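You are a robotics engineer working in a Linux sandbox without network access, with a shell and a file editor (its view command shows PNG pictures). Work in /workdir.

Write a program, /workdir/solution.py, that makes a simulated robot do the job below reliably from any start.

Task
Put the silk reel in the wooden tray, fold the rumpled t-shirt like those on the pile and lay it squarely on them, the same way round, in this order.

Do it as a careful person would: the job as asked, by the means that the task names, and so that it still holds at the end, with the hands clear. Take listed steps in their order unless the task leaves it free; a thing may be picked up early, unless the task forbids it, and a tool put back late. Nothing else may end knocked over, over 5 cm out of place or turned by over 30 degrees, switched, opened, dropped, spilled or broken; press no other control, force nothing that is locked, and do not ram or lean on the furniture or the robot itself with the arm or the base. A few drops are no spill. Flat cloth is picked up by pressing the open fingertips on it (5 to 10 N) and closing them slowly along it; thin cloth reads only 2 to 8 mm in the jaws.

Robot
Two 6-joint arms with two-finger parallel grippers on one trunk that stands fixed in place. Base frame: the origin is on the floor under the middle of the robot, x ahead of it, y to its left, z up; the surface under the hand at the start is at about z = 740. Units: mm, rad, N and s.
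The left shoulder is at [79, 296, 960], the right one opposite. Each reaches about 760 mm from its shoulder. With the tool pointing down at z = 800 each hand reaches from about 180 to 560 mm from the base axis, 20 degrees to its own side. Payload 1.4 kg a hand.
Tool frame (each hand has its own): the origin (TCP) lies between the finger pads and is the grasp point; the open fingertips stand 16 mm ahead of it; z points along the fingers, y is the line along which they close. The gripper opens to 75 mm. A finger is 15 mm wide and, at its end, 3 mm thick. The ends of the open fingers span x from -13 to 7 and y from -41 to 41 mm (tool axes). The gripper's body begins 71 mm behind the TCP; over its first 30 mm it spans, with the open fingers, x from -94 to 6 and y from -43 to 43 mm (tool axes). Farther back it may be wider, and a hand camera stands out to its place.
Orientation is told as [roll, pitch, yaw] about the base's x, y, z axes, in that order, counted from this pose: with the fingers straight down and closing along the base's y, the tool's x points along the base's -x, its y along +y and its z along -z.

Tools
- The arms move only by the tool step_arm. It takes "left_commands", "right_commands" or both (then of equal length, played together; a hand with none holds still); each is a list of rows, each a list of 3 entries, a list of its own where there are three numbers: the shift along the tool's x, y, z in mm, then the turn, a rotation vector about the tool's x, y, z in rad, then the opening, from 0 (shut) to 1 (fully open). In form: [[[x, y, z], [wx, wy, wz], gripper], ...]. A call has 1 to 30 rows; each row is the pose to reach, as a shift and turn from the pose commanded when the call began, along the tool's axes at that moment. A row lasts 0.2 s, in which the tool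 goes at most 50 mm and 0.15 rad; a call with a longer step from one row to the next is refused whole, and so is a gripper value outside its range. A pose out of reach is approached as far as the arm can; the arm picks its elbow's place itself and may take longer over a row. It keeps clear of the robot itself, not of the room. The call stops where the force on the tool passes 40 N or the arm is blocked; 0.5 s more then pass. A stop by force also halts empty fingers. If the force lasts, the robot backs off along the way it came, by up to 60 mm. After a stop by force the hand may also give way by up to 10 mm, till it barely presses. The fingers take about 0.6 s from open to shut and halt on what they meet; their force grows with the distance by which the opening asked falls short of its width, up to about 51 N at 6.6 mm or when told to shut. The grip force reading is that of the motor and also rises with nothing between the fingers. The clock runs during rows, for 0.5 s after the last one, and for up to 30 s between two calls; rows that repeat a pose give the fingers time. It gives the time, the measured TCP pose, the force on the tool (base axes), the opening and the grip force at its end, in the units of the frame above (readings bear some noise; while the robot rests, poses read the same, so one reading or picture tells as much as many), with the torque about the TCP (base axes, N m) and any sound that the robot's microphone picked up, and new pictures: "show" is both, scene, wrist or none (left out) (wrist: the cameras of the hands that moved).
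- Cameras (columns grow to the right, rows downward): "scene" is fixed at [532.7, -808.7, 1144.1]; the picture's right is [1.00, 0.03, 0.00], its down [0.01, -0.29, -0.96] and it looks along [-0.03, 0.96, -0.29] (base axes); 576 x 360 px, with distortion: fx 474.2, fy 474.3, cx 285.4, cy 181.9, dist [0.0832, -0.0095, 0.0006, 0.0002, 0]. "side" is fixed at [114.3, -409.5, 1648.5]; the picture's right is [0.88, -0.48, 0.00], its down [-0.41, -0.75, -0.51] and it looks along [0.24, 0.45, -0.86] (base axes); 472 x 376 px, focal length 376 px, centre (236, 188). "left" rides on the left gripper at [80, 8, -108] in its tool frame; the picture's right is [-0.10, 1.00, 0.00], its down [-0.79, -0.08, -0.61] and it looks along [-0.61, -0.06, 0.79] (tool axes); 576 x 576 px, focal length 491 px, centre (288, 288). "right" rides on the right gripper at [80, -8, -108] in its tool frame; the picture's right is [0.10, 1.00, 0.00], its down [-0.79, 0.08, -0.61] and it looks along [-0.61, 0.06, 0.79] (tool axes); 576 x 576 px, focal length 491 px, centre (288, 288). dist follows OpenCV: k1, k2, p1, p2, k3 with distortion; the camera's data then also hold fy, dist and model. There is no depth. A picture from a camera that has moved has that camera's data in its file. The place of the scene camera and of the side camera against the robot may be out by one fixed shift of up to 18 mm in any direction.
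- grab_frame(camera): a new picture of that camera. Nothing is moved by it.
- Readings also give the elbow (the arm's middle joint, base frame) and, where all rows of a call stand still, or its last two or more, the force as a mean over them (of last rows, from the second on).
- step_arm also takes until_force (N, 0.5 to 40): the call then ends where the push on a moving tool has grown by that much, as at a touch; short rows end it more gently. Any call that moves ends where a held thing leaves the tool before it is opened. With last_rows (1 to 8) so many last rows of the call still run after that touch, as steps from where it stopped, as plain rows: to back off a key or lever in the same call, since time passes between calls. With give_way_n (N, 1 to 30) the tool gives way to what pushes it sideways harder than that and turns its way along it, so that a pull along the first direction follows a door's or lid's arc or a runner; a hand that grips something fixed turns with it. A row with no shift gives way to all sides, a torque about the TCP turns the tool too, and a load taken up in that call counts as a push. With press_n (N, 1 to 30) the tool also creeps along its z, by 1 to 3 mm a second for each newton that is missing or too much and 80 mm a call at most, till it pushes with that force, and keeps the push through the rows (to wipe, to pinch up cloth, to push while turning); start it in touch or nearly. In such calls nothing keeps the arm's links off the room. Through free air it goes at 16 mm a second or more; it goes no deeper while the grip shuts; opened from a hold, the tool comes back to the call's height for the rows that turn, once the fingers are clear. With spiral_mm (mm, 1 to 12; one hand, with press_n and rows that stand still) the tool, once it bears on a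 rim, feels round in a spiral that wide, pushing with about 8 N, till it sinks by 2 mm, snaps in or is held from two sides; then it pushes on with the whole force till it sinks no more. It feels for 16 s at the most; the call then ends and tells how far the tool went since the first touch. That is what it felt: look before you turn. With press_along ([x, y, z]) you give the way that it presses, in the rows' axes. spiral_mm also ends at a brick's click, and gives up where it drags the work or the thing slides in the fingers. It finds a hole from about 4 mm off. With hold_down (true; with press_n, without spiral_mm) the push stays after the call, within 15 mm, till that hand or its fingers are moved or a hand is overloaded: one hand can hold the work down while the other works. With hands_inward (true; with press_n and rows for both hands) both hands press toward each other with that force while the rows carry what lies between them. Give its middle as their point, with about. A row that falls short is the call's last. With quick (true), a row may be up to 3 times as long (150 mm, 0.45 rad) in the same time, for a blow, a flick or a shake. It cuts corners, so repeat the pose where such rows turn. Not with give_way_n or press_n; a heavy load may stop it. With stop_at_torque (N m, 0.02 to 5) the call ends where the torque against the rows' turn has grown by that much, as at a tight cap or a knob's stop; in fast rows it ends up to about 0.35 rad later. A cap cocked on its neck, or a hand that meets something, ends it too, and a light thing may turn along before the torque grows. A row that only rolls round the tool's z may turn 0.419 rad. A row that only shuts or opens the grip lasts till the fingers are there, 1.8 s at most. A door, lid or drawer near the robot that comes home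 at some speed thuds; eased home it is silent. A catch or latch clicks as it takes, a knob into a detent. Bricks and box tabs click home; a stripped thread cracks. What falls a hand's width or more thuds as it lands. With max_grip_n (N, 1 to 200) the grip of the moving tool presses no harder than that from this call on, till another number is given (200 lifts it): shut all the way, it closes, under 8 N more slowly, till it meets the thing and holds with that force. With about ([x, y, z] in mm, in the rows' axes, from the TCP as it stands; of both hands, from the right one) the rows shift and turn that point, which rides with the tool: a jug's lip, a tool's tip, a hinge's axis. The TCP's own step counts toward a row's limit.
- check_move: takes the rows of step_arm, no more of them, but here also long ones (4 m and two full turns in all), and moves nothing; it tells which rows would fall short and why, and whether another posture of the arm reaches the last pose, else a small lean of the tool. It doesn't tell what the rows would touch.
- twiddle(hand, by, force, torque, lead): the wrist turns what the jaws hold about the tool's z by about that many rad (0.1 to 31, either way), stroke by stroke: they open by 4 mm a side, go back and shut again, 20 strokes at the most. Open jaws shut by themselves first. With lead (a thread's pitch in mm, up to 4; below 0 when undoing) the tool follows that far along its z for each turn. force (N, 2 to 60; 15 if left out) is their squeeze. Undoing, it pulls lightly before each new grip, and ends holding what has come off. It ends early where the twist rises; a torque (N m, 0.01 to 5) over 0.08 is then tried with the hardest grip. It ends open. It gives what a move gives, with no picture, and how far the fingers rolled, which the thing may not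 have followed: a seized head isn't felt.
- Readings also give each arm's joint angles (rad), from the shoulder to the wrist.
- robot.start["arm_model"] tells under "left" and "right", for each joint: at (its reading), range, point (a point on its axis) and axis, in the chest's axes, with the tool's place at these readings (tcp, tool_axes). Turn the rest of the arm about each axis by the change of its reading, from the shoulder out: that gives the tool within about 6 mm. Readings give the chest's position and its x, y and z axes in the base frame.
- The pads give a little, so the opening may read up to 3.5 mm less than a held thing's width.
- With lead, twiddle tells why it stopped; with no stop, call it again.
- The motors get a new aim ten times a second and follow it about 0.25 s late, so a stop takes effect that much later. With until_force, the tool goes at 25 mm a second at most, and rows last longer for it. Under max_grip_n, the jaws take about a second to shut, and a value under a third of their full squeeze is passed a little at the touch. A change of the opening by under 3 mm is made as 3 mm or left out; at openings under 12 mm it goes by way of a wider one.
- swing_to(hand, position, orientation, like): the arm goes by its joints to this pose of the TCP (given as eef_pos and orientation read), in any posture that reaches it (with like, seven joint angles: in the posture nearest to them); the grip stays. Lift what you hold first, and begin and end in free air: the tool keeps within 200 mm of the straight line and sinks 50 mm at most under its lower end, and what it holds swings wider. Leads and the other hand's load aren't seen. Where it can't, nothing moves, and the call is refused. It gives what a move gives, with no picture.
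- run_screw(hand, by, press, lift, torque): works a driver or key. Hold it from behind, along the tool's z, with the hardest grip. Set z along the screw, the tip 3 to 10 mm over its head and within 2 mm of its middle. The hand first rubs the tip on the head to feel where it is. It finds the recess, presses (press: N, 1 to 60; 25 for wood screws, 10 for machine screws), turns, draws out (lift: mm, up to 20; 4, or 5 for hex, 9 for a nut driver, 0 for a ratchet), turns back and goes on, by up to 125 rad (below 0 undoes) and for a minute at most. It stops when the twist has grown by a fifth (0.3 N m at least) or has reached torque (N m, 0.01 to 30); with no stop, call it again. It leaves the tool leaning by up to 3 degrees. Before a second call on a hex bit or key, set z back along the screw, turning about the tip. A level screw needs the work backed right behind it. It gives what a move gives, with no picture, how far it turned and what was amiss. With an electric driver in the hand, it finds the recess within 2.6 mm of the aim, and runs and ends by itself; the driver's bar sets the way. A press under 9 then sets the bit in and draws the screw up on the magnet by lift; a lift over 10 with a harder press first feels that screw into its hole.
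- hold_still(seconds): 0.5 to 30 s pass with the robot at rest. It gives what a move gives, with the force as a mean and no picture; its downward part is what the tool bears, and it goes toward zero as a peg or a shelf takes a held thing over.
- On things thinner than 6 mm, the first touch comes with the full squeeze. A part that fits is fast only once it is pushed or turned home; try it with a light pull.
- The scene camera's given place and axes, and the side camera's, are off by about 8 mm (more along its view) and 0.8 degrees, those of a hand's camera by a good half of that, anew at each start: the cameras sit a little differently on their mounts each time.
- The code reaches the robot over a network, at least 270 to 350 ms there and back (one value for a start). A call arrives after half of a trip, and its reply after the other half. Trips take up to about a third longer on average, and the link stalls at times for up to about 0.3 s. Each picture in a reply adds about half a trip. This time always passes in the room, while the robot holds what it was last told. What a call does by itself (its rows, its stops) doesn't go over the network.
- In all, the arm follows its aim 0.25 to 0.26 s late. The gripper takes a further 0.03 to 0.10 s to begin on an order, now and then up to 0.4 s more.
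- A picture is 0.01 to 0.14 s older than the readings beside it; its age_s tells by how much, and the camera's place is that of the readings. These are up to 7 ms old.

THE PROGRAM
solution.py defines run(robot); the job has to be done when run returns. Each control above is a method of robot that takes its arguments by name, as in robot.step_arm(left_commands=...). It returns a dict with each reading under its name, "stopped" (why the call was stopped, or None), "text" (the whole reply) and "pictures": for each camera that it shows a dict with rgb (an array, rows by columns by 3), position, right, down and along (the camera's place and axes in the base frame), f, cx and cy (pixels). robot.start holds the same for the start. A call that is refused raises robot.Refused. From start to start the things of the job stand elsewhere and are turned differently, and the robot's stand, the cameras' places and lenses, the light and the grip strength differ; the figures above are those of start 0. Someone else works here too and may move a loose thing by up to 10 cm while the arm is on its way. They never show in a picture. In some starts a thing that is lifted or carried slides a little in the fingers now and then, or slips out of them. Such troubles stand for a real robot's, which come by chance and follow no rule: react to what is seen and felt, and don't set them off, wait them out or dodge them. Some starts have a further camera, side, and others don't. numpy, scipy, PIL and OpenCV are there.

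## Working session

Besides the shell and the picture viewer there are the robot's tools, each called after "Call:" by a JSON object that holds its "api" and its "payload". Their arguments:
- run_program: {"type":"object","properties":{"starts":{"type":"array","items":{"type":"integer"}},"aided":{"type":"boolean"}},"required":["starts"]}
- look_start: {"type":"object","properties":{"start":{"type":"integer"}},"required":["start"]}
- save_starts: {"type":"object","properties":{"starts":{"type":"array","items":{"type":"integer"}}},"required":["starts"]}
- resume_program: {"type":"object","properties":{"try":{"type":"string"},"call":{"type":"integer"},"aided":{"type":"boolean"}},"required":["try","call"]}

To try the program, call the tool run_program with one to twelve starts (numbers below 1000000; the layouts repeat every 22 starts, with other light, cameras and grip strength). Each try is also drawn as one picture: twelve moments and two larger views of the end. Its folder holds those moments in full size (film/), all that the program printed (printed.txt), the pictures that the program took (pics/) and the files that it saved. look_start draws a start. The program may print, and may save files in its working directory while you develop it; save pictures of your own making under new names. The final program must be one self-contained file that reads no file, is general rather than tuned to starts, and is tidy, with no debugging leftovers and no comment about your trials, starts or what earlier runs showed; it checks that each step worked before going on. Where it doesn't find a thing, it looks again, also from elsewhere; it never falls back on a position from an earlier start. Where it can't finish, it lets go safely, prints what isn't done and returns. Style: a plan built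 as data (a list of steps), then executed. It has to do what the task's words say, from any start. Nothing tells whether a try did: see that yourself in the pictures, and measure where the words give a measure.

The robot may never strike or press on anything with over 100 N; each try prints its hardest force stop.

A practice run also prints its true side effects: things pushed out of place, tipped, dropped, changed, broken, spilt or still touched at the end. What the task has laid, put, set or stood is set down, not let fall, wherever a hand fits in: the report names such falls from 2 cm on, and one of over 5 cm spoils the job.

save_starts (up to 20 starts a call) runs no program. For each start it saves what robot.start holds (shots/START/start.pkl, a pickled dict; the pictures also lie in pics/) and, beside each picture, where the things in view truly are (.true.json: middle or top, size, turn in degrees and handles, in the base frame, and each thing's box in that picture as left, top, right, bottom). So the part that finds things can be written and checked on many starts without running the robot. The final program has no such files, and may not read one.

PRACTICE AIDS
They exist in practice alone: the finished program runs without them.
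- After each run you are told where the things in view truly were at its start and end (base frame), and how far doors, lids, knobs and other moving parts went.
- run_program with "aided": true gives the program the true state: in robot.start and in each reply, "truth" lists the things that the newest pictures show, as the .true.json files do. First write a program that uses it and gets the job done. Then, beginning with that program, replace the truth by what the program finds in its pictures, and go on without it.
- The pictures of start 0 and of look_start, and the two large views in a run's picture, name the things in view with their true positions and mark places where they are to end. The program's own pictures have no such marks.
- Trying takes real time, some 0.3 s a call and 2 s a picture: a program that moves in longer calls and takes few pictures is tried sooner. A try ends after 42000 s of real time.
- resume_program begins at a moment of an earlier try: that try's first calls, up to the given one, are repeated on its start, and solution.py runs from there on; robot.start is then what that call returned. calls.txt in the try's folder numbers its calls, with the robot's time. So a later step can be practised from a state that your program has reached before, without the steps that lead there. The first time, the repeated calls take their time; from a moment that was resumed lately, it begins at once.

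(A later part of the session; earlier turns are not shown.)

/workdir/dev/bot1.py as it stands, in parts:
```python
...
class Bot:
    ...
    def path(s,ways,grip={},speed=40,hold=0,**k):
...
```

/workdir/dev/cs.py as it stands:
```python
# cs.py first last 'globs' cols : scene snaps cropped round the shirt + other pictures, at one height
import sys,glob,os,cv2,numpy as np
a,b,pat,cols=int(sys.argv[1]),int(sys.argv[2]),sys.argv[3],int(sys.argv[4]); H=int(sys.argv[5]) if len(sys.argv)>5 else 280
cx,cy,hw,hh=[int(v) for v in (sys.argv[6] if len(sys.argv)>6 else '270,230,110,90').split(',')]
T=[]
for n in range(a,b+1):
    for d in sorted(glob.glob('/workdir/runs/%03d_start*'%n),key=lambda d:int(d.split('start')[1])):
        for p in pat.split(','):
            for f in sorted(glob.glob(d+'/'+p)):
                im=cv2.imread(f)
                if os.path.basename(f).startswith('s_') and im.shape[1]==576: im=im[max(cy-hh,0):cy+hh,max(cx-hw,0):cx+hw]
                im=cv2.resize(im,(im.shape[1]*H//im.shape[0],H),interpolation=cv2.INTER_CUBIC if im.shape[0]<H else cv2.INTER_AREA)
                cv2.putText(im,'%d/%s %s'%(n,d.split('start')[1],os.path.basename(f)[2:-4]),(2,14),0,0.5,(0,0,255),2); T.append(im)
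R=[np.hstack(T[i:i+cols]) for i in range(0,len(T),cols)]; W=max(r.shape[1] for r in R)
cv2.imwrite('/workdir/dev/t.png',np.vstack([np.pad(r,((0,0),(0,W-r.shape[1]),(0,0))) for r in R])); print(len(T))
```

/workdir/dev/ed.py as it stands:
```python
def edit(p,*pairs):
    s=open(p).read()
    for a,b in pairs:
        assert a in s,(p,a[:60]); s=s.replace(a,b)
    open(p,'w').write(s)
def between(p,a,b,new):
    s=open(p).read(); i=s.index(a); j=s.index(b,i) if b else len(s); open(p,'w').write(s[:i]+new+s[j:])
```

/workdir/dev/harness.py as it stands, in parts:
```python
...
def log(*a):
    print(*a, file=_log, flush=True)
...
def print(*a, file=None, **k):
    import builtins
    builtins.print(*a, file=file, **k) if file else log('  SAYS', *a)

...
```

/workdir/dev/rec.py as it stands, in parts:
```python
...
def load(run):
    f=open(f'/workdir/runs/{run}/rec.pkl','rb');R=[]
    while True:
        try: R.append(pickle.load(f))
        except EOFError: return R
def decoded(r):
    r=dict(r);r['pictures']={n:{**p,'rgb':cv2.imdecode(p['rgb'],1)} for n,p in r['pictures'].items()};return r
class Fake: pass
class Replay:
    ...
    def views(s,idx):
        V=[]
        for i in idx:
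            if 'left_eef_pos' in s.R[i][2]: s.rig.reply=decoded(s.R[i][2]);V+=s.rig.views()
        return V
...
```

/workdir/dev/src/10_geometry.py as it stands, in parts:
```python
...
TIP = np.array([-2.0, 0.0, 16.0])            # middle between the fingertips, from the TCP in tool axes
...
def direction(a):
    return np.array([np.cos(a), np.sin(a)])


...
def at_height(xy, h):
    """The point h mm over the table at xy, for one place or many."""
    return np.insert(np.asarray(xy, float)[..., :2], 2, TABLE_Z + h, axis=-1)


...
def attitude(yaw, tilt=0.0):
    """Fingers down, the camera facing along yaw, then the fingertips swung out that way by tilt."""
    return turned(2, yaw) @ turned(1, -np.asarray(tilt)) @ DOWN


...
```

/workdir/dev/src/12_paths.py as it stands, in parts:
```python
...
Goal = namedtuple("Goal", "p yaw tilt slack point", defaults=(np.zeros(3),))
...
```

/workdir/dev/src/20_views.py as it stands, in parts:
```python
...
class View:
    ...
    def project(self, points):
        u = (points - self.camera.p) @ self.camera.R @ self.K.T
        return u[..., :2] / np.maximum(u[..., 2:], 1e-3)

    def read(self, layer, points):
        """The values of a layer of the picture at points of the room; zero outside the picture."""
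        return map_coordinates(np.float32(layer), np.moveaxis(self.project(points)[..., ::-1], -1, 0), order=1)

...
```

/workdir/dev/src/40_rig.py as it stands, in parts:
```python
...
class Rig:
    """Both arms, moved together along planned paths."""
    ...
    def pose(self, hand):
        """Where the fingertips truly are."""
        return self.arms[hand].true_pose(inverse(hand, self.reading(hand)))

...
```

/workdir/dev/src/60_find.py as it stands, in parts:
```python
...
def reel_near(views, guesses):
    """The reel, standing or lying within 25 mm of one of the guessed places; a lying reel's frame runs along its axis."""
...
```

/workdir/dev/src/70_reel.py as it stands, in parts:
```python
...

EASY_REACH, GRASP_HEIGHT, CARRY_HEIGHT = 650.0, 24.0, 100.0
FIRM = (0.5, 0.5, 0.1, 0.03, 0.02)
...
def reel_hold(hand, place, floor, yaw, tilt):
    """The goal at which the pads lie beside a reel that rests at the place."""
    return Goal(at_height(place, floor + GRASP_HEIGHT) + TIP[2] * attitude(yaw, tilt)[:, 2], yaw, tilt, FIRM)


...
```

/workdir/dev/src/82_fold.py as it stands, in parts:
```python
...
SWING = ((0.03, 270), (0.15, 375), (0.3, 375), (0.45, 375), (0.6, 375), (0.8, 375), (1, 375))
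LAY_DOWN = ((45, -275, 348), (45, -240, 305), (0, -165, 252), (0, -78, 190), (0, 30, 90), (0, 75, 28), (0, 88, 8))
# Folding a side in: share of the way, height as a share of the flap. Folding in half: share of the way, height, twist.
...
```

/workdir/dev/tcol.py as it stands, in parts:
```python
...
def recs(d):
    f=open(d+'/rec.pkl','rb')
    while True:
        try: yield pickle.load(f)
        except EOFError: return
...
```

Call:
{"api": "run_program", "payload": {"starts": [210,83,66,54,22,61,24], "aided": true}}

```text
start 210: the program ran to its end; ended at 167 s after 84 calls; force stops 0; side effects: none; picture: runs/089_start210/film.png
truly, at the start (base frame, mm): silk reel middle [583.0, -178.0, 761.0], turned -170.0 degrees; wooden tray top [360.0, 470.0, 744.0], turned -98.0 degrees; rumpled t-shirt middle [407.0, 83.0, 748.0], its own corners (two of the hem, then the upper outer ends) [[301.0, 213.0, 742.0], [230.0, -32.0, 742.0], [505.0, -140.0, 743.0], [416.0, 289.0, 741.0]], the middle of its top edge [579.0, 115.0, 742.0], 67% lying open; folded yellow t-shirt middle [338.0, -317.0, 771.0], turned -89.0 degrees; folded yellow t-shirt middle [349.0, -324.0, 750.0], turned -91.0 degrees; shoulder piece middle [222.0, -605.0, 753.0], turned -77.0 degrees; wooden tray middle [360.0, 470.0, 750.0], turned -98.0 degrees
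truly, at the end (base frame, mm): silk reel middle [369.0, 477.0, 766.0], turned -98.0 degrees; wooden tray top [361.0, 471.0, 744.0], turned -98.0 degrees; rumpled t-shirt middle [532.0, 10.0, 745.0], its own corners (two of the hem, then the upper outer ends) [[614.0, 260.0, 742.0], [716.0, 111.0, 753.0], [423.0, -43.0, 749.0], [311.0, 91.0, 743.0]], the middle of its top edge [408.0, -144.0, 742.0], 76% lying open; folded yellow t-shirt middle [338.0, -317.0, 771.0], turned -89.0 degrees; folded yellow t-shirt middle [349.0, -324.0, 750.0], turned -91.0 degrees

start 83: the program ran to its end; ended at 168 s after 98 calls; force stops 0; side effects: none; picture: runs/089_start83/film.png
truly, at the start (base frame, mm): silk reel middle [583.0, -304.0, 761.0], turned -170.0 degrees; wooden tray top [341.0, 375.0, 744.0], turned -100.0 degrees; rumpled t-shirt middle [459.0, 52.0, 748.0], its own corners (two of the hem, then the upper outer ends) [[404.0, 210.0, 742.0], [254.0, 4.0, 742.0], [476.0, -191.0, 743.0], [538.0, 243.0, 741.0]], the middle of its top edge [632.0, 24.0, 742.0], 67% lying open; folded yellow t-shirt middle [388.0, -367.0, 771.0], turned -89.0 degrees; folded yellow t-shirt middle [399.0, -374.0, 750.0], turned -91.0 degrees; wooden tray middle [341.0, 375.0, 750.0], turned -100.0 degrees; shoulder piece middle [272.0, -655.0, 753.0], turned -77.0 degrees; neck disc middle [369.0, -655.0, 744.0], turned -90.0 degrees
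truly, at the end (base frame, mm): silk reel middle [347.0, 378.0, 766.0], turned -89.0 degrees; wooden tray top [341.0, 375.0, 744.0], turned -100.0 degrees; rumpled t-shirt middle [542.0, 29.0, 745.0], its own corners (two of the hem, then the upper outer ends) [[570.0, 287.0, 742.0], [725.0, 179.0, 753.0], [452.0, -41.0, 748.0], [306.0, 55.0, 746.0]], the middle of its top edge [452.0, -148.0, 742.0], 77% lying open; wooden tray middle [341.0, 375.0, 750.0], turned -100.0 degrees; folded yellow t-shirt middle [388.0, -367.0, 771.0], turned -89.0 degrees; folded yellow t-shirt middle [399.0, -374.0, 750.0], turned -91.0 degrees

start 66: the program ran to its end; ended at 188 s after 106 calls; force stops 0; side effects: none; picture: runs/089_start66/film.png
truly, at the start (base frame, mm): silk reel middle [666.0, -145.0, 761.0], turned -50.0 degrees; wooden tray top [285.0, 405.0, 744.0], turned -107.0 degrees; rumpled t-shirt middle [372.0, 119.0, 748.0], its own corners (two of the hem, then the upper outer ends) [[300.0, 270.0, 742.0], [173.0, 49.0, 742.0], [415.0, -121.0, 743.0], [429.0, 317.0, 741.0]], the middle of its top edge [547.0, 110.0, 742.0], 67% lying open; folded yellow t-shirt middle [338.0, -267.0, 771.0], turned -89.0 degrees; folded yellow t-shirt middle [349.0, -274.0, 750.0], turned -91.0 degrees; neck disc middle [319.0, -555.0, 744.0], turned -90.0 degrees; wooden tray middle [285.0, 405.0, 750.0], turned -107.0 degrees
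truly, at the end (base frame, mm): silk reel middle [286.0, 408.0, 766.0], turned 51.0 degrees; wooden tray top [285.0, 405.0, 744.0], turned -107.0 degrees; rumpled t-shirt middle [522.0, 100.0, 745.0], its own corners (two of the hem, then the upper outer ends) [[543.0, 363.0, 742.0], [691.0, 240.0, 747.0], [433.0, 29.0, 749.0], [281.0, 128.0, 743.0]], the middle of its top edge [439.0, -83.0, 742.0], 78% lying open; wooden tray middle [285.0, 405.0, 750.0], turned -107.0 degrees; folded yellow t-shirt middle [338.0, -267.0, 771.0], turned -89.0 degrees; folded yellow t-shirt middle [349.0, -274.0, 750.0], turned -91.0 degrees

start 54: the program ran to its end; ended at 157 s after 83 calls; force stops 0; side effects: none; picture: runs/089_start54/film.png
truly, at the start (base frame, mm): silk reel middle [544.0, -71.0, 761.0], turned 5.0 degrees; wooden tray top [352.0, 465.0, 744.0], turned -67.0 degrees; rumpled t-shirt middle [404.0, 144.0, 748.0], its own corners (two of the hem, then the upper outer ends) [[305.0, 280.0, 742.0], [221.0, 39.0, 742.0], [490.0, -84.0, 743.0], [423.0, 349.0, 741.0]], the middle of its top edge [577.0, 167.0, 742.0], 67% lying open; folded yellow t-shirt middle [338.0, -267.0, 771.0], turned -89.0 degrees; folded yellow t-shirt middle [349.0, -274.0, 750.0], turned -91.0 degrees; neck disc middle [319.0, -555.0, 744.0], turned -90.0 degrees; shoulder piece middle [222.0, -555.0, 753.0], turned -77.0 degrees; wooden tray middle [352.0, 465.0, 750.0], turned -67.0 degrees; form slice middle [318.0, -672.0, 753.0], turned -95.0 degrees; form slice middle [418.0, -672.0, 753.0], turned -97.0 degrees
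truly, at the end (base frame, mm): silk reel middle [349.0, 471.0, 766.0], turned 66.0 degrees; wooden tray top [352.0, 465.0, 744.0], turned -67.0 degrees; rumpled t-shirt middle [509.0, 77.0, 745.0], its own corners (two of the hem, then the upper outer ends) [[587.0, 326.0, 742.0], [690.0, 180.0, 756.0], [405.0, 25.0, 749.0], [284.0, 146.0, 743.0]], the middle of its top edge [392.0, -77.0, 742.0], 76% lying open; folded yellow t-shirt middle [338.0, -267.0, 771.0], turned -89.0 degrees; folded yellow t-shirt middle [349.0, -274.0, 750.0], turned -91.0 degrees; wooden tray middle [352.0, 465.0, 750.0], turned -67.0 degrees

start 22: the program ran to its end; ended at 189 s after 108 calls; force stops 0; side effects: none; picture: runs/089_start22/film.png
truly, at the start (base frame, mm): silk reel middle [666.0, -145.0, 761.0], turned -50.0 degrees; wooden tray top [285.0, 405.0, 744.0], turned -107.0 degrees; rumpled t-shirt middle [372.0, 119.0, 748.0], its own corners (two of the hem, then the upper outer ends) [[300.0, 270.0, 742.0], [173.0, 49.0, 742.0], [415.0, -121.0, 743.0], [429.0, 317.0, 741.0]], the middle of its top edge [547.0, 110.0, 742.0], 67% lying open; folded yellow t-shirt middle [338.0, -267.0, 771.0], turned -89.0 degrees; folded yellow t-shirt middle [349.0, -274.0, 750.0], turned -91.0 degrees; wooden tray middle [285.0, 405.0, 750.0], turned -107.0 degrees; neck disc middle [319.0, -555.0, 744.0], turned -90.0 degrees
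truly, at the end (base frame, mm): silk reel middle [285.0, 409.0, 766.0], turned 47.0 degrees; wooden tray top [285.0, 405.0, 744.0], turned -107.0 degrees; rumpled t-shirt middle [527.0, 77.0, 745.0], its own corners (two of the hem, then the upper outer ends) [[547.0, 338.0, 742.0], [698.0, 217.0, 746.0], [434.0, 9.0, 748.0], [294.0, 104.0, 741.0]], the middle of its top edge [442.0, -103.0, 747.0], 75% lying open; folded yellow t-shirt middle [338.0, -267.0, 771.0], turned -89.0 degrees; wooden tray middle [285.0, 405.0, 750.0], turned -107.0 degrees; folded yellow t-shirt middle [349.0, -274.0, 750.0], turned -91.0 degrees

start 61: the program ran to its end; ended at 173 s after 98 calls; force stops 0; side effects: none; picture: runs/089_start61/film.png
truly, at the start (base frame, mm): silk reel middle [583.0, -304.0, 761.0], turned -170.0 degrees; wooden tray top [341.0, 375.0, 744.0], turned -100.0 degrees; rumpled t-shirt middle [459.0, 52.0, 748.0], its own corners (two of the hem, then the upper outer ends) [[404.0, 210.0, 742.0], [254.0, 4.0, 742.0], [476.0, -191.0, 743.0], [538.0, 243.0, 741.0]], the middle of its top edge [632.0, 24.0, 742.0], 67% lying open; folded yellow t-shirt middle [388.0, -367.0, 771.0], turned -89.0 degrees; folded yellow t-shirt middle [399.0, -374.0, 750.0], turned -91.0 degrees; shoulder piece middle [272.0, -655.0, 753.0], turned -77.0 degrees; neck disc middle [369.0, -655.0, 744.0], turned -90.0 degrees; wooden tray middle [341.0, 375.0, 750.0], turned -100.0 degrees
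truly, at the end (base frame, mm): silk reel middle [351.0, 378.0, 766.0], turned -94.0 degrees; wooden tray top [341.0, 375.0, 744.0], turned -100.0 degrees; rumpled t-shirt middle [542.0, 28.0, 745.0], its own corners (two of the hem, then the upper outer ends) [[562.0, 287.0, 742.0], [725.0, 179.0, 753.0], [453.0, -41.0, 749.0], [304.0, 49.0, 746.0]], the middle of its top edge [456.0, -152.0, 742.0], 77% lying open; wooden tray middle [341.0, 375.0, 750.0], turned -100.0 degrees; folded yellow t-shirt middle [388.0, -367.0, 771.0], turned -89.0 degrees; folded yellow t-shirt middle [399.0, -374.0, 750.0], turned -91.0 degrees

start 24: the program ran to its end; ended at 335 s after 198 calls; force stops 0; side effects: none; picture: runs/089_start24/film.png
truly, at the start (base frame, mm): silk reel middle [514.0, -280.0, 761.0], turned -87.0 degrees; wooden tray top [375.0, 512.0, 744.0], turned -126.0 degrees; rumpled t-shirt middle [383.0, 158.0, 748.0], its own corners (two of the hem, then the upper outer ends) [[304.0, 306.0, 742.0], [188.0, 79.0, 742.0], [438.0, -79.0, 743.0], [431.0, 359.0, 741.0]], the middle of its top edge [559.0, 158.0, 742.0], 67% lying open; folded yellow t-shirt middle [338.0, -267.0, 771.0], turned -89.0 degrees; folded yellow t-shirt middle [349.0, -274.0, 750.0], turned -91.0 degrees; neck disc middle [319.0, -555.0, 744.0], turned -90.0 degrees; shoulder piece middle [222.0, -555.0, 753.0], turned -77.0 degrees; wooden tray middle [375.0, 512.0, 750.0], turned -126.0 degrees
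truly, at the end (base frame, mm): silk reel middle [385.0, 516.0, 766.0], turned 180.0 degrees; wooden tray top [375.0, 512.0, 744.0], turned -126.0 degrees; rumpled t-shirt middle [520.0, 64.0, 744.0], its own corners (two of the hem, then the upper outer ends) [[535.0, 329.0, 742.0], [678.0, 187.0, 755.0], [437.0, -22.0, 748.0], [282.0, 94.0, 743.0]], the middle of its top edge [435.0, -112.0, 742.0], 79% lying open; folded yellow t-shirt middle [338.0, -267.0, 771.0], turned -89.0 degrees; folded yellow t-shirt middle [349.0, -274.0, 750.0], turned -91.0 degrees
```

```bash
cd /workdir/dev && python3 cs.py 89 89 'o_*_a.jpg' 7 330; for d in /workdir/runs/089_start*; do echo "$(basename $d | cut -c10-) $(grep -A9 '^A t' $d/log.txt >/dev/null; grep -v '^#' $d/log.txt | sed -n '/^A t/,$p' | grep -E 'place|seen|JUMP|SAYS' | sed 's/.*top/top/' | tr '\n' ' ')"; done | cut -c1-220; grep -v "^#" /workdir/runs/089_start24/log.txt | cut -c1-150 | sed -n 3,45p
```

```text
7
210   place -135 [540,10] hem to 5 top 22 TRUE [[-229,-124],[-196,53],[120,-45],[105,-219],[202,16]] 
22   place -125 [540,70] hem to 5 top 24 TRUE [[-224,-148],[-211,45],[111,-52],[113,-221],[198,19]] 
24   place -125 [540,50] hem to 5 top 29 TRUE [[-226,-164],[-191,34],[118,-43],[112,-237],[193,7]] 
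54   place -135 [520,70] hem to 5 top 27 TRUE [[-228,-134],[-198,42],[113,-49],[113,-221],[194,13]] 
61   place -125 [560,10] hem to 5 top 22 TRUE [[-228,-157],[-233,38],[103,-58],[115,-232],[192,8]] 
66   place -125 [540,90] hem to 5 top 25 TRUE [[-225,-154],[-209,38],[111,-53],[117,-234],[200,16]] 
83   place -125 [560,10] hem to 5 top 22 TRUE [[-233,-151],[-233,38],[104,-59],[109,-234],[191,2]] 
  matches 435 room 658 686 True
R t 25.5
   tray [377,498] 143  true [375,512,750]
   silk reel [496,-285] 0  true [514,-280,761]
  carry right to [550,-10] [2,31,26]
  hold r off[-2,1,-2] ang[2,25,0] w32.0
  hold r off[-3,3,-2] ang[31,26,0] w32.0
   silk reel [548,-10] 0  true [566,-4,761]
  carry left to [377,498] [-32,32,34]
  hold l off[0,1,-4] ang[-32,34,0] w0.0
  SAYS Could not put the silk reel in the tray: the left hand is empty.
   tray [377,498] 143  true [375,512,750]
   silk reel [590,-51] 0  true [609,-44,761]
  carry left to [377,498] [-34,32,43]
  hold l off[-2,2,-6] ang[-34,43,0] w0.0
  SAYS Could not put the silk reel in the tray: the left hand is empty.
   tray [377,498] 143  true [375,512,750]
   silk reel [671,-99] 0  true [685,-96,761]
  carry right to [550,-10] [18,31,43]
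  hold r off[-2,1,-5] ang[18,42,0] w32.0
  hold r off[-3,-1,-7] ang[30,42,0] w32.0
   silk reel [550,-10] 0  true [569,-3,761]
  carry left to [377,498] [-32,32,34]
  hold l off[-1,2,-5] ang[-32,34,0] w0.0
  SAYS Could not put the silk reel in the tray: the left hand is empty.
   tray [377,498] 143  true [375,512,750]
   silk reel [715,-111] 0  true [727,-108,761]
  carry right to [550,-10] [16,31,43]
  hold r off[-1,0,-7] ang[16,47,0] w30.9
  hold r off[-2,-2,-7] ang[30,42,0] w30.6
   silk reel [556,-7] 0  true [577,1,761]
  carry left to [377,498] [-32,32,34]
  hold l off[-2,2,-7] ang[-32,34,0] w30.6
  hold l off[-1,1,-2] ang[32,34,0] w30.6
   silk reel [398,501] 0  true [385,516,766]
   tray [378,498] 143  true [375,512,750]
  seen 5 area 94 a -196..186 [-72,26] [-102,156] [-222,212] [-100,114] sides [225,367,290,322] top 54 TRUE [[-74,170],[-190,-57],[60,-215],[53,223],[1
A t 275.3
  place -125 [540,50] hem to 5
  pinch l-4 r-8 l off[-1,-4,2] ang[-46,-11,-1] w3.7 r off[-3,0,-2] ang[0,22,0] w3.4
  hold l off[-4,-5,-4] ang[-97,-9,22] w3.7 r off[7,5,-1] ang[-42,-11,21] w3.4
  down l off[-5,-5,-1] ang[-114,7,36] w3.4 r off[1,3,2] ang[-88,1,1] w3.4
  seen 4 area 113 a -219..220 [-160,92] [-159,94] [-216,92] [-161,99] sides [251,345,349,411] top 29 TRUE [[-226,-164],[-191,34],[118,-43],[112,-237],
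```

View /workdir/dev/t.png

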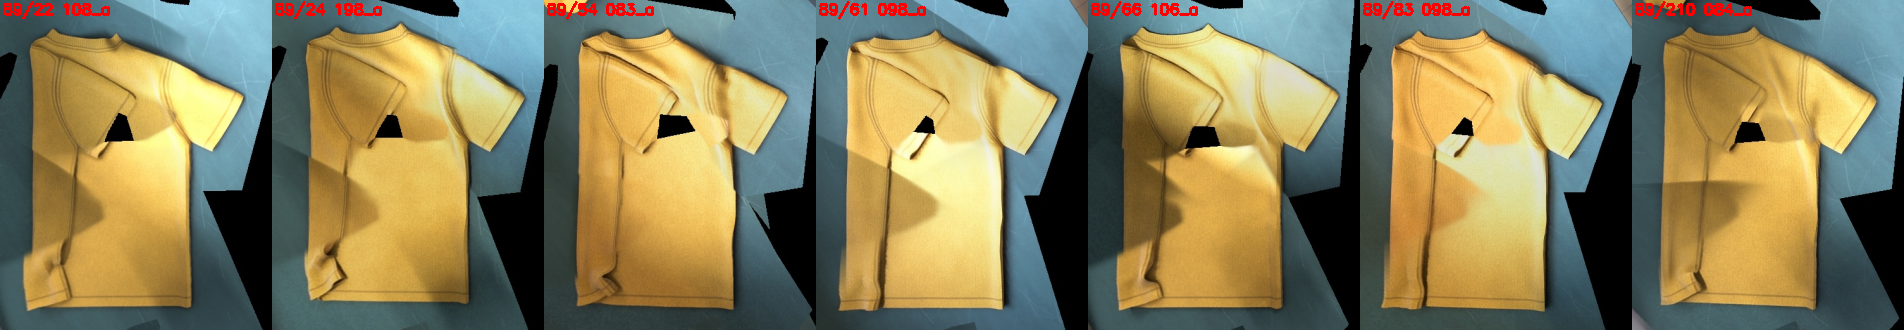

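```bash
cd /workdir/dev && cat > st4.py <<'E'
exec(open('rec.py').read())
import re,sys
ims=[]
for run in sys.argv[1:]:
  d='/workdir/runs/'+run;L=open(d+'/log.txt').read().split('\n')
  f=open(d+'/rec.pkl','rb');recs=[]
  try:
    while 1: recs.append(pickle.load(f))
  except EOFError: pass
  fk=Fake();fk.start=decoded(recs[0][2]);rig=Rig(fk)
  for h,(e,c) in pickle.load(open(d+'/cal.pkl','rb')).items(): rig.arms[h].errors,rig.arms[h].clear=e,c
  for i,l in enumerate(L):
    if l.startswith('  carry left'):
        hand=l.split()[1];place=np.array(eval(re.search(r'\[.*?\]',L[i-1]).group()),float)
        cs=[int(x.split()[0].strip('#')) for x in L[i+1:i+12] if 'step_arm' in x]
        rig.reply=decoded(recs[cs[0]][2]);v=[v for v in rig.views() if v.arm.hand==hand][0]
        s=reel_near([v],[place]);im=v.rgb.copy()
        for z in (0,42): cv2.drawMarker(im,tuple(int(x) for x in v.project(at_height(place,z))),(0,0,255),0,10,1)
        ims.append(im[:340,140:440]);print(run,'place',place,'seen',s.frame.origin.round())
        for c in cs[1:4]:
            rig.reply=decoded(recs[c][2]);p=rig.pose('left');r=recs[c][2];T=[t['centre'] for t in r.get('truth') or [] if t['name'].startswith('silk')]
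            print('   ',c,'tip',p.p.round(),'read',r['left_eef_pos'],'w',r['left_gripper_width'],'F',r['left_force'],T)
cv2.imwrite('t.png',np.hstack(ims)[...,::-1])
E
python3 st4.py 089_start24 088_start205; grep -E "reel|tray|carry|matches" /workdir/runs/084_start24/log.txt | cut -c1-100; cat src/30_calib.py
```

```text
089_start24 place [548. -10.] seen [552.  -2.]
    50 tip [555. -10. 750.] read [549.1, 3.6, 763.0] w 75.1 F [-3.8, 2.2, 0.7] [[566.0, -4.0, 761.0]]
    51 tip [558. -11. 751.] read [552.1, 2.4, 764.6] w 0.0 F [-1.6, 0.4, 0.2] [[609.0, -44.0, 761.0]]
    53 tip [557. -10. 846.] read [550.4, 3.7, 859.9] w 0.0 F [2.0, -2.5, -2.2] [[609.0, -44.0, 761.0]]
089_start24 place [590. -51.] seen [592. -41.]
    69 tip [600. -51. 754.] read [593.6, -36.1, 766.3] w 74.5 F [-7.7, 3.0, 1.8] [[609.0, -44.0, 761.0]]
    70 tip [600. -51. 754.] read [593.5, -35.7, 765.9] w 0.0 F [-4.1, 1.7, 0.2] [[685.0, -96.0, 761.0]]
    72 tip [598. -51. 846.] read [591.0, -35.4, 858.2] w 0.0 F [-4.0, 2.9, -2.9] [[685.0, -96.0, 761.0]]
089_start24 place [550. -10.] seen [556.  -2.]
    108 tip [559. -11. 751.] read [552.5, 2.7, 764.6] w 74.8 F [-4.4, 1.8, 1.5] [[569.0, -3.0, 761.0]]
    109 tip [562. -12. 752.] read [555.8, 1.9, 765.8] w 0.0 F [-4.4, 1.3, 0.8] [[727.0, -108.0, 761.0]]
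    111 tip [559.  -9. 846.] read [552.5, 4.8, 859.5] w 0.0 F [-1.7, 0.0, -2.3] [[727.0, -108.0, 761.0]]
089_start24 place [556.  -7.] seen [562.   2.]
    147 tip [566.  -7. 751.] read [559.5, 6.8, 765.1] w 74.8 F [-3.6, 2.1, 0.9] [[577.0, 1.0, 761.0]]
    148 tip [569.  -9. 753.] read [562.8, 5.1, 766.9] w 30.6 F [-1.9, 0.8, 1.2] [[572.0, -9.0, 761.0]]
    150 tip [565.  -6. 844.] read [558.2, 8.0, 857.4] w 30.6 F [-0.3, -1.4, -1.8] [[567.0, -5.0, 850.0]]
088_start205 place [ 476. -139.] seen [ 474. -137.]
    50 tip [ 478. -144.  750.] read [470.4, -129.6, 763.0] w 75.0 F [-7.0, 7.8, 1.8] [[524.0, -175.0, 761.0]]
    51 tip [ 480. -145.  751.] read [472.3, -130.9, 764.1] w 0.0 F [-3.4, 3.0, 1.3] [[524.0, -175.0, 761.0]]
    53 tip [ 479. -143.  845.] read [470.7, -128.8, 858.4] w 0.0 F [-5.1, 4.8, -1.9] [[524.0, -175.0, 761.0]]
088_start205 place [ 523. -175.] seen [ 519. -172.]
    69 tip [ 531. -183.  760.] read [523.1, -167.8, 772.0] w 75.0 F [0.7, -0.7, 1.5] [[524.0, -175.0, 761.0]]
    70 tip [ 530. -181.  757.] read [522.1, -166.7, 768.8] w 31.5 F [-1.6, 1.5, 0.2] [[522.0, -176.0, 761.0]]
    72 tip [ 527. -179.  852.] read [518.5, -163.9, 863.1] w 31.5 F [8.0, -7.9, 0.1] [[520.0, -173.0, 854.0]]
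  matches 431 room 656 684 True
   tray [377,497] 143  true [375,512,750]
   silk reel [495,-285] 0  true [514,-280,761]
  carry right to [520,-50] [2,29,17]
   silk reel [515,-53] 0  true [534,-46,761]
  carry left to [377,497] [-38,32,34]
   silk reel [398,499] 0  true [386,515,766]
   tray [377,497] 143  true [375,512,750]

# ---------------------------------------------------------------- self-calibration
# An arm's errors: six joint offsets, the give of three joints under the arm's weight,
# and the shift and turn of the camera on its mount.

ERROR_SPREAD = np.array([.008, .008, .008, .04, .04, .04, .001, .001, .003, 4, 4, 6, .005, .005, .005])
USUAL_ERRORS = np.array([0, 0, 0, 0, 0, 0, .0005, .0005, .008, 0, 0, 0, 0, 0, 0])
FINGER_POINTS = np.array([[4.2, -39.4, 16.0], [4.2, 39.4, 16.0]]) - TIP


def remounted(mount, errors):
    return Pose(mount.p + errors[9:12], Rotation.from_rotvec(errors[12:15]).as_matrix() @ mount.R)


def find_fingers(views):
    """The open fingers are the colourless part of all pictures: their points, and the mask beside them."""
    colour = np.mean([np.ptp(cv2.GaussianBlur(v.rgb, (0, 0), 0.8), axis=2) for v in views], axis=0)
    expected = (FINGER_POINTS - views[0].mount.p) @ views[0].mount.R @ views[0].K.T
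    clear = np.zeros(colour.shape, np.uint8)
    cv2.fillPoly(clear, [np.array(CLEAR_OF_GRIPPER)], 1)
    found = []
    for (u, v), outward in zip((expected[:, :2] / expected[:, 2:]).astype(int), (-1, 1)):
        window = colour[v - 50:v + 70, u - 75:u + 75]
        level = 0.6 * np.percentile(window[80:], 8) + 0.4 * np.percentile(window[:20], 30)
        dark = cv2.morphologyEx((window < level).astype(np.uint8), cv2.MORPH_OPEN, np.ones((3, 3)))
        labels = cv2.connectedComponents(dark)[1]
        rows, columns = np.nonzero(labels == np.bincount(labels[-1], dark[-1], 1).argmax())
        if not 5 < rows.min() < 95:
            return None, clear
        found.append((u - 75 + columns[rows <= rows.min() + 2].mean(), v - 50.5 + rows.min()))
    if abs(found[1][0] - found[0][0] - 265) > 45:
        return None, clear
    clear[:400] = 1
    for (u, v), outward in zip(found, (-1, 1)):
        outline = [(-10, -8), (8, -8), (55, 52), (260, 250), (-30, 250), (-30, 130), (-22, 30)]
        cv2.fillPoly(clear, [np.array([(u + outward * a, v + b) for a, b in outline], np.int32)], 0)
    return np.array(found), clear


def table_texture(view):
    """The fine grain of the bare table, seen from above at 1 mm a pixel: (grain, mask, origin)."""
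    usable = view.colours.table & (view.arm.clear > 0) & (view.depths() < 560)
    usable = cv2.erode(usable.astype(np.uint8), np.ones((9, 9)))
    if usable.sum() < 3000:
        return None
    places = view.to_plane(np.argwhere(usable)[::50, ::-1])
    origin = np.floor(places.min(axis=0)) - 30
    size = tuple(int(s) for s in places.max(axis=0) + 30 - origin)
    mask = (view.warp(usable.astype(np.float32), origin, size, 1.0) > 0.99).astype(np.float32)
    shade = view.warp(np.log(view.rgb.mean(axis=2, dtype=np.float32) + 8), origin, size, 1.0) * mask
    fine, coarse = (cv2.GaussianBlur(shade, (0, 0), s) / (cv2.GaussianBlur(mask, (0, 0), s) + 1e-6) for s in (1.2, 4))
    return np.clip(fine - coarse, -0.04, 0.04) * mask, mask.astype(np.uint8), origin


def find_patch(patch, texture, place, radius):
    """Where a patch lies in a table texture, within the radius of a place, or None."""
    grain, mask, origin = texture
    half = patch.shape[0] // 2
    x, y = (place - origin).astype(int)
    if not (0 <= x < mask.shape[1] and 0 <= y < mask.shape[0] and mask[y, x]):
        return None
    x0, y0 = max(x - half - radius, 0), max(y - half - radius, 0)
    score = cv2.matchTemplate(grain[y0:y + half + radius + 1, x0:x + half + radius + 1], patch, cv2.TM_CCORR_NORMED)
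    _, best, _, (u, v) = cv2.minMaxLoc(score)
    if best < 0.55 or u in (0, score.shape[1] - 1) or v in (0, score.shape[0] - 1):
        return None
    fine = [0.5 * (a - c) / min(a - 2 * b + c, -1e-6) for a, b, c in (score[v, u - 1:u + 2], score[v - 1:v + 2, u])]
    score[max(v - 5, 0):v + 6, max(u - 5, 0):u + 6] = 0
    return origin + [x0 + half + u, y0 + half + v] + fine if score.max() < 0.85 * best else None


def match_table(views, radius, half=24):
    """Pairs of rays from two views that meet on one mark of the table: rows of (view, ray, view, ray)."""
    textures = [(i, t) for i, t in enumerate(map(table_texture, views)) if t is not None]
    pairs = []
    for i, (grain, mask, origin) in textures:
        inside = cv2.erode(mask, np.ones((2 * half - 7, 2 * half - 7)))
        marks = cv2.goodFeaturesToTrack(grain, 30, 0.05, 25, mask=inside, blockSize=25)
        for x, y in [] if marks is None else marks[:, 0].astype(int):
            patch, place = grain[y - half:y + half + 1, x - half:x + half + 1], origin + [x, y]
            for j, texture in textures:
                again = find_patch(patch, texture, place, radius) if j != i else None
                if again is not None:
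                    pairs.append([i, *views[i].rays(views[i].project(at_height(place, 0)))[0],
                                  j, *views[j].rays(views[j].project(at_height(again, 0)))[0]])
    return np.array(pairs).reshape(-1, 8)


def calibrate(arms, views):
    """Fits both arms' errors so that all views agree about the table. Returns how many matches agree."""
    own = {hand: [v for v in views if v.arm is arms[hand]] for hand in HANDS}
    fingers = {}
    for hand in HANDS:
        fingers[hand], arms[hand].clear = find_fingers(own[hand])

    def errors_of(x):
        return dict(zip(HANDS, USUAL_ERRORS + x.reshape(2, -1) * ERROR_SPREAD))

    def gaps(x, pairs):
        errors = errors_of(x)
        cameras = [v.camera_with(errors[v.arm.hand]) for v in views]
        p, R = np.array([c.p for c in cameras]), np.array([c.R for c in cameras])
        hits = []
        for half in (pairs[:, :4], pairs[:, 4:]):
            index = half[:, 0].astype(int)
            d = np.einsum("nij,nj->ni", R[index], half[:, 1:])
            hits.append(p[index, :2] + d[:, :2] * (TABLE_Z - p[index, 2:]) / d[:, 2:])
        return hits[0] - hits[1]

    def priors(x):
        terms = [x]
        for hand, errors in errors_of(x).items():
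            for view in own[hand][:2]:
                true_tip = forward(hand, bent(view.q, view.torques, errors))[0].p
                terms.append((true_tip - forward(hand, view.q)[0].p) / 6)
            if fingers[hand] is not None:
                mount = remounted(own[hand][0].mount, errors)
                seen = (FINGER_POINTS - mount.p) @ mount.R @ own[hand][0].K.T
                terms.append((seen[:, :2] / seen[:, 2:] - fingers[hand]).ravel() / 1.5)
        return np.concatenate(terms)

    x = ((np.array([arms[hand].errors for hand in HANDS]) - USUAL_ERRORS) / ERROR_SPREAD).ravel()
    for radius, scales in ((60, (30, 10, 5, 3)), (20, (3, 3))):
        pairs = match_table(views, radius)
        for scale in scales:
            weights = 1 / np.hypot(1, np.linalg.norm(gaps(x, pairs), axis=1, keepdims=True) / scale)
            weights /= 2 * np.sqrt(1 + len(pairs) / 80)
            x = least_squares(lambda y: np.r_[(gaps(y, pairs) * weights).ravel(), priors(y)], x, max_nfev=3).x
        for hand, errors in errors_of(x).items():
            arms[hand].errors = errors
        for view in views:
            view.camera = view.camera_with(view.arm.errors)
    return int(np.sum(np.linalg.norm(gaps(x, pairs), axis=1) < 4))
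```

View /workdir/dev/t.png

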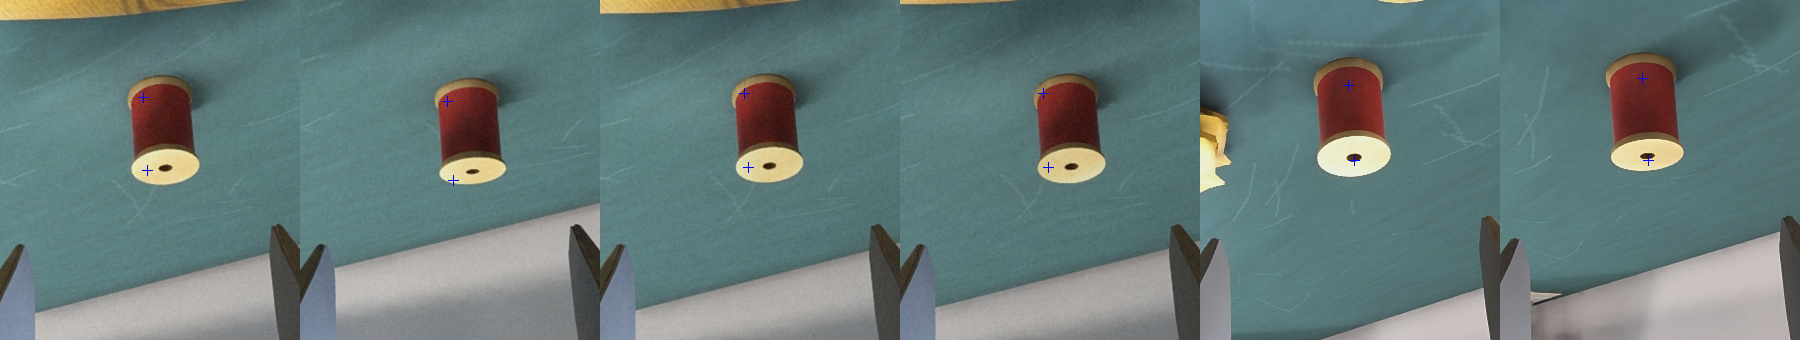

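```bash
cd /workdir/dev && grep -n "^TIP" src/*.py && python3 - <<'E'
from ed import edit
edit('src/70_reel.py',
("EASY_REACH, GRASP_HEIGHT, CARRY_HEIGHT = 650.0, 24.0, 100.0","EASY_REACH, CARRY_HEIGHT = 650.0, 100.0"),
('''    """The goal at which the pads lie beside a reel that rests at the place."""
    return Goal(at_height(place, floor + GRASP_HEIGHT) + TIP[2] * attitude(yaw, tilt)[:, 2], yaw, tilt, FIRM)''',
'''    """The goal at which the fingers reach past the axis of a reel that rests at the place, so that it cannot shoot out."""
    return Goal(at_height(place + 24 * np.tan(tilt) * direction(yaw), floor + 10), yaw, tilt, FIRM)'''))
edit('src/82_fold.py',("((45, -275, 348), (45, -240, 305),","((40, -275, 348), (40, -240, 305),"))
E
grep -n "def attitude" -A6 src/10_geometry.py
for d in /workdir/runs/088_start*; do echo "$(basename $d | cut -c10-) $(grep -v '^#' $d/log.txt | sed -n '/^C t/,/^D t/p' | grep -E 'pinch|drift' | sed 's/off\[[^]]*\] ang\[[^]]*\]//g' | tr '\n' ' ') $(grep -v '^#' $d/log.txt | sed -n '/^C t/,/^D t/p' | grep hold | tail -1 | cut -c7-) $(grep -v '^#' $d/log.txt | sed -n '/^B t/,/^C t/p' | grep seen | tail -1| grep -o '\[[-0-9,]*\] sides')"; done | tr -s ' '| cut -c1-200
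```

```text
src/10_geometry.py:6:TIP = np.array([-2.0, 0.0, 16.0])            # middle between the fingertips, from the TCP in tool axes
71:def attitude(yaw, tilt=0.0):
72-    """Fingers down, the camera facing along yaw, then the fingertips swung out that way by tilt."""
73-    return turned(2, yaw) @ turned(1, -np.asarray(tilt)) @ DOWN
74-
75-
76-def angles_of(R):
77-    """The yaw and the tilt of an attitude."""
198 pinch l-2 r-4 l w5.1 r w5.3 drift -8 l off[10,-6,2] ang[-23,0,-23] w3.0 r off[-9,8,2] ang[-35,-8,36] w3.0 [-107,83] sides
200 pinch l-6 r-6 l w4.0 r w4.0 drift -6 l off[5,-2,1] ang[-27,-1,-12] w3.5 r off[-3,3,3] ang[-40,-12,32] w3.8 [-104,85] sides
201 pinch l+4 r-10 l w4.2 r w4.5 drift 9 l off[9,-3,4] ang[-25,20,-27] w3.6 r off[-8,6,0] ang[-35,11,27] w4.0 [-104,84] sides
202 pinch l+6 r-8 l w3.1 r w2.4 drift 10 l off[7,-3,2] ang[-28,8,-25] w2.9 r off[-6,8,3] ang[-38,-3,35] w2.4 [-111,77] sides
203 pinch l-2 r-2 l w5.1 r w4.6 drift 4 l off[7,-4,3] ang[-36,13,-12] w4.6 r off[-4,6,4] ang[-47,-16,28] w4.1 [-110,88] sides
204 pinch l+0 r-6 l w3.7 r w5.1 drift -14 l off[7,-5,3] ang[-23,14,-24] w3.4 r off[-5,5,3] ang[-34,-5,33] w3.1 [-102,83] sides
205 pinch l+0 r-8 l w3.4 r w3.0 drift -17 l off[9,-4,3] ang[-22,17,-20] w3.2 r off[-7,6,1] ang[-33,-2,29] w2.9 [-98,77] sides
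207 pinch l-2 r-2 l w4.6 r w4.1 drift 15 l off[4,-3,4] ang[-51,17,4] w4.1 r off[-2,5,5] ang[-62,-15,18] w3.5 [-107,90] sides
210 pinch l-6 r-4 l w2.9 r w4.5 drift 10 l off[3,-5,3] ang[-31,11,-16] w2.9 r off[-7,5,2] ang[-47,-17,27] w4.2 [-90,80] sides
212 pinch l+4 r-2 l w3.2 r w4.5 drift -1 l off[9,-3,3] ang[-36,23,-17] w3.0 r off[-1,6,6] ang[-45,-13,33] w3.0 [-104,87] sides
214 pinch l-2 r-2 l w2.4 r w5.3 drift -5 l off[7,-4,3] ang[-37,15,-19] w2.4 r off[0,5,6] ang[-47,-16,31] w2.9 [-100,85] sides
218 pinch l-2 r-4 l w4.4 r w4.8 drift -1 l off[3,-2,1] ang[-35,14,-15] w3.7 r off[-2,3,6] ang[-46,-16,28] w4.1 [-103,85] sides
```

```bash
cd /workdir/dev && cat > tc.py <<'E'
import sys,glob,re,os,numpy as np
R=[]
for d in sorted(sum([glob.glob('/workdir/runs/%03d_start*'%int(a)) for a in sys.argv[1:]],[])):
    L=[l for l in open(d+'/log.txt').read().split('\n') if not l.startswith('#')]
    try:
        i=next(i for i,l in enumerate(L) if l.startswith('C t'));j=next(i for i,l in enumerate(L) if l.startswith('D t'));seg=L[i:j]
        b=[l for l in L[:i] if l.startswith('  seen')][-1];c=[l for l in seg if l.startswith('  seen')][-1];pi=[l for l in seg if 'pinch' in l];ho=[l for l in seg if 'hold' in l]
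        w=[float(x) for x in re.findall(r'w(\d+\.\d)',pi[0])];w2=re.findall(r'w(\d+\.\d)',ho[-1])
        R.append((min(w),'%s/%-3s'%(os.path.basename(d)[1:3],d.split('start')[1]),w,w2,pi[0].split()[1:3],'topB',re.search(r'top (\d+)',b).group(1),'topC',re.search(r'top (\d+)',c).group(1),re.search(r'sides (\S+)',c).group(1)))
    except Exception as e: pass
for r in sorted(R): print(*r[1:])
E
python3 tc.py 84 85 86 88 | tr -d "'"
```

```text
85/66  [2.3, 4.4] [2.1, 4.0] [l-6, r-4] topB 46 topC 57 [176,183,177,205]
84/24  [2.4, 3.1] [2.0, 3.1] [l-14, r-6] topB 30 topC 56 [184,184,186,185]
88/202 [3.1, 2.4] [2.9, 2.4] [l+6, r-8] topB 27 topC 47 [154,202,174,216]
88/214 [2.4, 5.3] [2.4, 2.9] [l-2, r-2] topB 27 topC 37 [185,193,183,214]
86/54  [2.6, 3.4] [2.6, 3.2] [l-2, r-8] topB 39 topC 44 [210,183,187,186]
86/83  [2.6, 5.8] [2.6, 3.2] [l-4, r-6] topB 38 topC 37 [179,204,164,193]
84/25  [2.7, 3.4] [2.7, 3.0] [l+2, r-10] topB 27 topC 36 [181,212,197,219]
84/33  [2.7, 4.2] [2.5, 3.8] [l+2, r-8] topB 29 topC 41 [170,202,186,202]
85/68  [2.7, 3.9] [2.7, 3.6] [l-4, r-6] topB 21 topC 36 [196,203,177,206]
84/22  [2.9, 4.2] [2.6, 3.8] [l-4, r-8] topB 38 topC 51 [184,179,186,207]
88/210 [2.9, 4.5] [2.9, 4.2] [l-6, r-4] topB 41 topC 54 [167,186,168,222]
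85/55  [3.0, 5.2] [3.0, 2.6] [l-2, r-10] topB 29 topC 40 [181,199,186,209]
88/205 [3.4, 3.0] [3.2, 2.9] [l+0, r-8] topB 35 topC 47 [161,209,182,210]
84/41  [3.1, 5.3] [2.7, 3.2] [l-2, r-6] topB 27 topC 44 [192,201,181,211]
85/61  [3.1, 3.4] [3.1, 3.1] [l-4, r-12] topB 36 topC 44 [191,190,189,217]
86/87  [3.1, 5.0] [3.1, 4.3] [l-4, r-8] topB 27 topC 45 [192,183,171,193]
84/163 [3.2, 4.8] [3.2, 3.8] [l+2, r-4] topB 27 topC 38 [182,185,195,205]
86/40  [4.6, 3.2] [4.2, 3.0] [l-2, r-4] topB 24 topC 36 [170,195,187,220]
86/88  [3.2, 3.2] [3.0, 3.0] [l-0, r-2] topB 24 topC 36 [184,190,193,196]
88/212 [3.2, 4.5] [3.0, 3.0] [l+4, r-2] topB 21 topC 34 [186,199,198,223]
84/23  [3.4, 4.5] [3.4, 2.8] [l+2, r-6] topB 35 topC 33 [195,211,203,211]
85/44  [3.6, 5.8] [3.2, 2.9] [l+0, r-2] topB 28 topC 39 [207,184,186,194]
85/47  [3.6, 4.0] [3.3, 3.7] [l+0, r-10] topB 27 topC 43 [191,198,196,214]
84/43  [4.0, 3.7] [3.4, 3.4] [l-2, r-8] topB 26 topC 36 [170,205,186,208]
88/204 [3.7, 5.1] [3.4, 3.1] [l+0, r-6] topB 25 topC 34 [178,215,186,213]
86/109 [3.8, 4.9] [3.1, 4.2] [l-2, r-2] topB 24 topC 34 [179,197,185,206]
85/84  [3.9, 4.8] [3.6, 2.8] [l-0, r-4] topB 26 topC 41 [191,193,184,207]
88/200 [4.0, 4.0] [3.5, 3.8] [l-6, r-6] topB 28 topC 39 [191,198,188,205]
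85/45  [4.8, 4.1] [4.4, 3.7] [l+2, r-12] topB 28 topC 38 [173,197,187,207]
88/207 [4.6, 4.1] [4.1, 3.5] [l-2, r-2] topB 25 topC 40 [191,204,183,213]
86/79  [4.2, 4.2] [3.7, 3.7] [l-2, r-2] topB 44 topC 48 [178,184,187,205]
88/201 [4.2, 4.5] [3.6, 4.0] [l+4, r-10] topB 26 topC 44 [186,208,185,225]
84/30  [4.3, 4.6] [4.0, 4.5] [l-10, r-8] topB 28 topC 41 [180,202,186,211]
85/185 [4.8, 4.4] [4.1, 4.1] [l-2, r-2] topB 35 topC 40 [188,197,188,212]
85/46  [5.6, 4.4] [2.4, 3.6] [l-4, r-2] topB 28 topC 36 [184,199,176,208]
88/218 [4.4, 4.8] [3.7, 4.1] [l-2, r-4] topB 23 topC 40 [193,202,185,205]
84/39  [4.5, 4.5] [4.0, 4.2] [l-0, r-2] topB 23 topC 38 [178,193,186,204]
84/170 [4.6, 5.3] [4.2, 3.0] [l-2, r-6] topB 24 topC 44 [185,193,184,209]
84/35  [4.6, 4.6] [2.6, 4.0] [l+2, r-2] topB 27 topC 45 [173,198,197,206]
85/65  [4.6, 5.0] [2.5, 4.3] [l-4, r-6] topB 28 topC 37 [180,202,187,209]
88/203 [5.1, 4.6] [4.6, 4.1] [l-2, r-2] topB 25 topC 39 [183,198,187,210]
88/198 [5.1, 5.3] [3.0, 3.0] [l-2, r-4] topB 28 topC 39 [174,195,188,221]
85/57  [5.3, 5.5] [4.6, 3.5] [l+4, r-4] topB 26 topC 35 [186,195,192,206]
```

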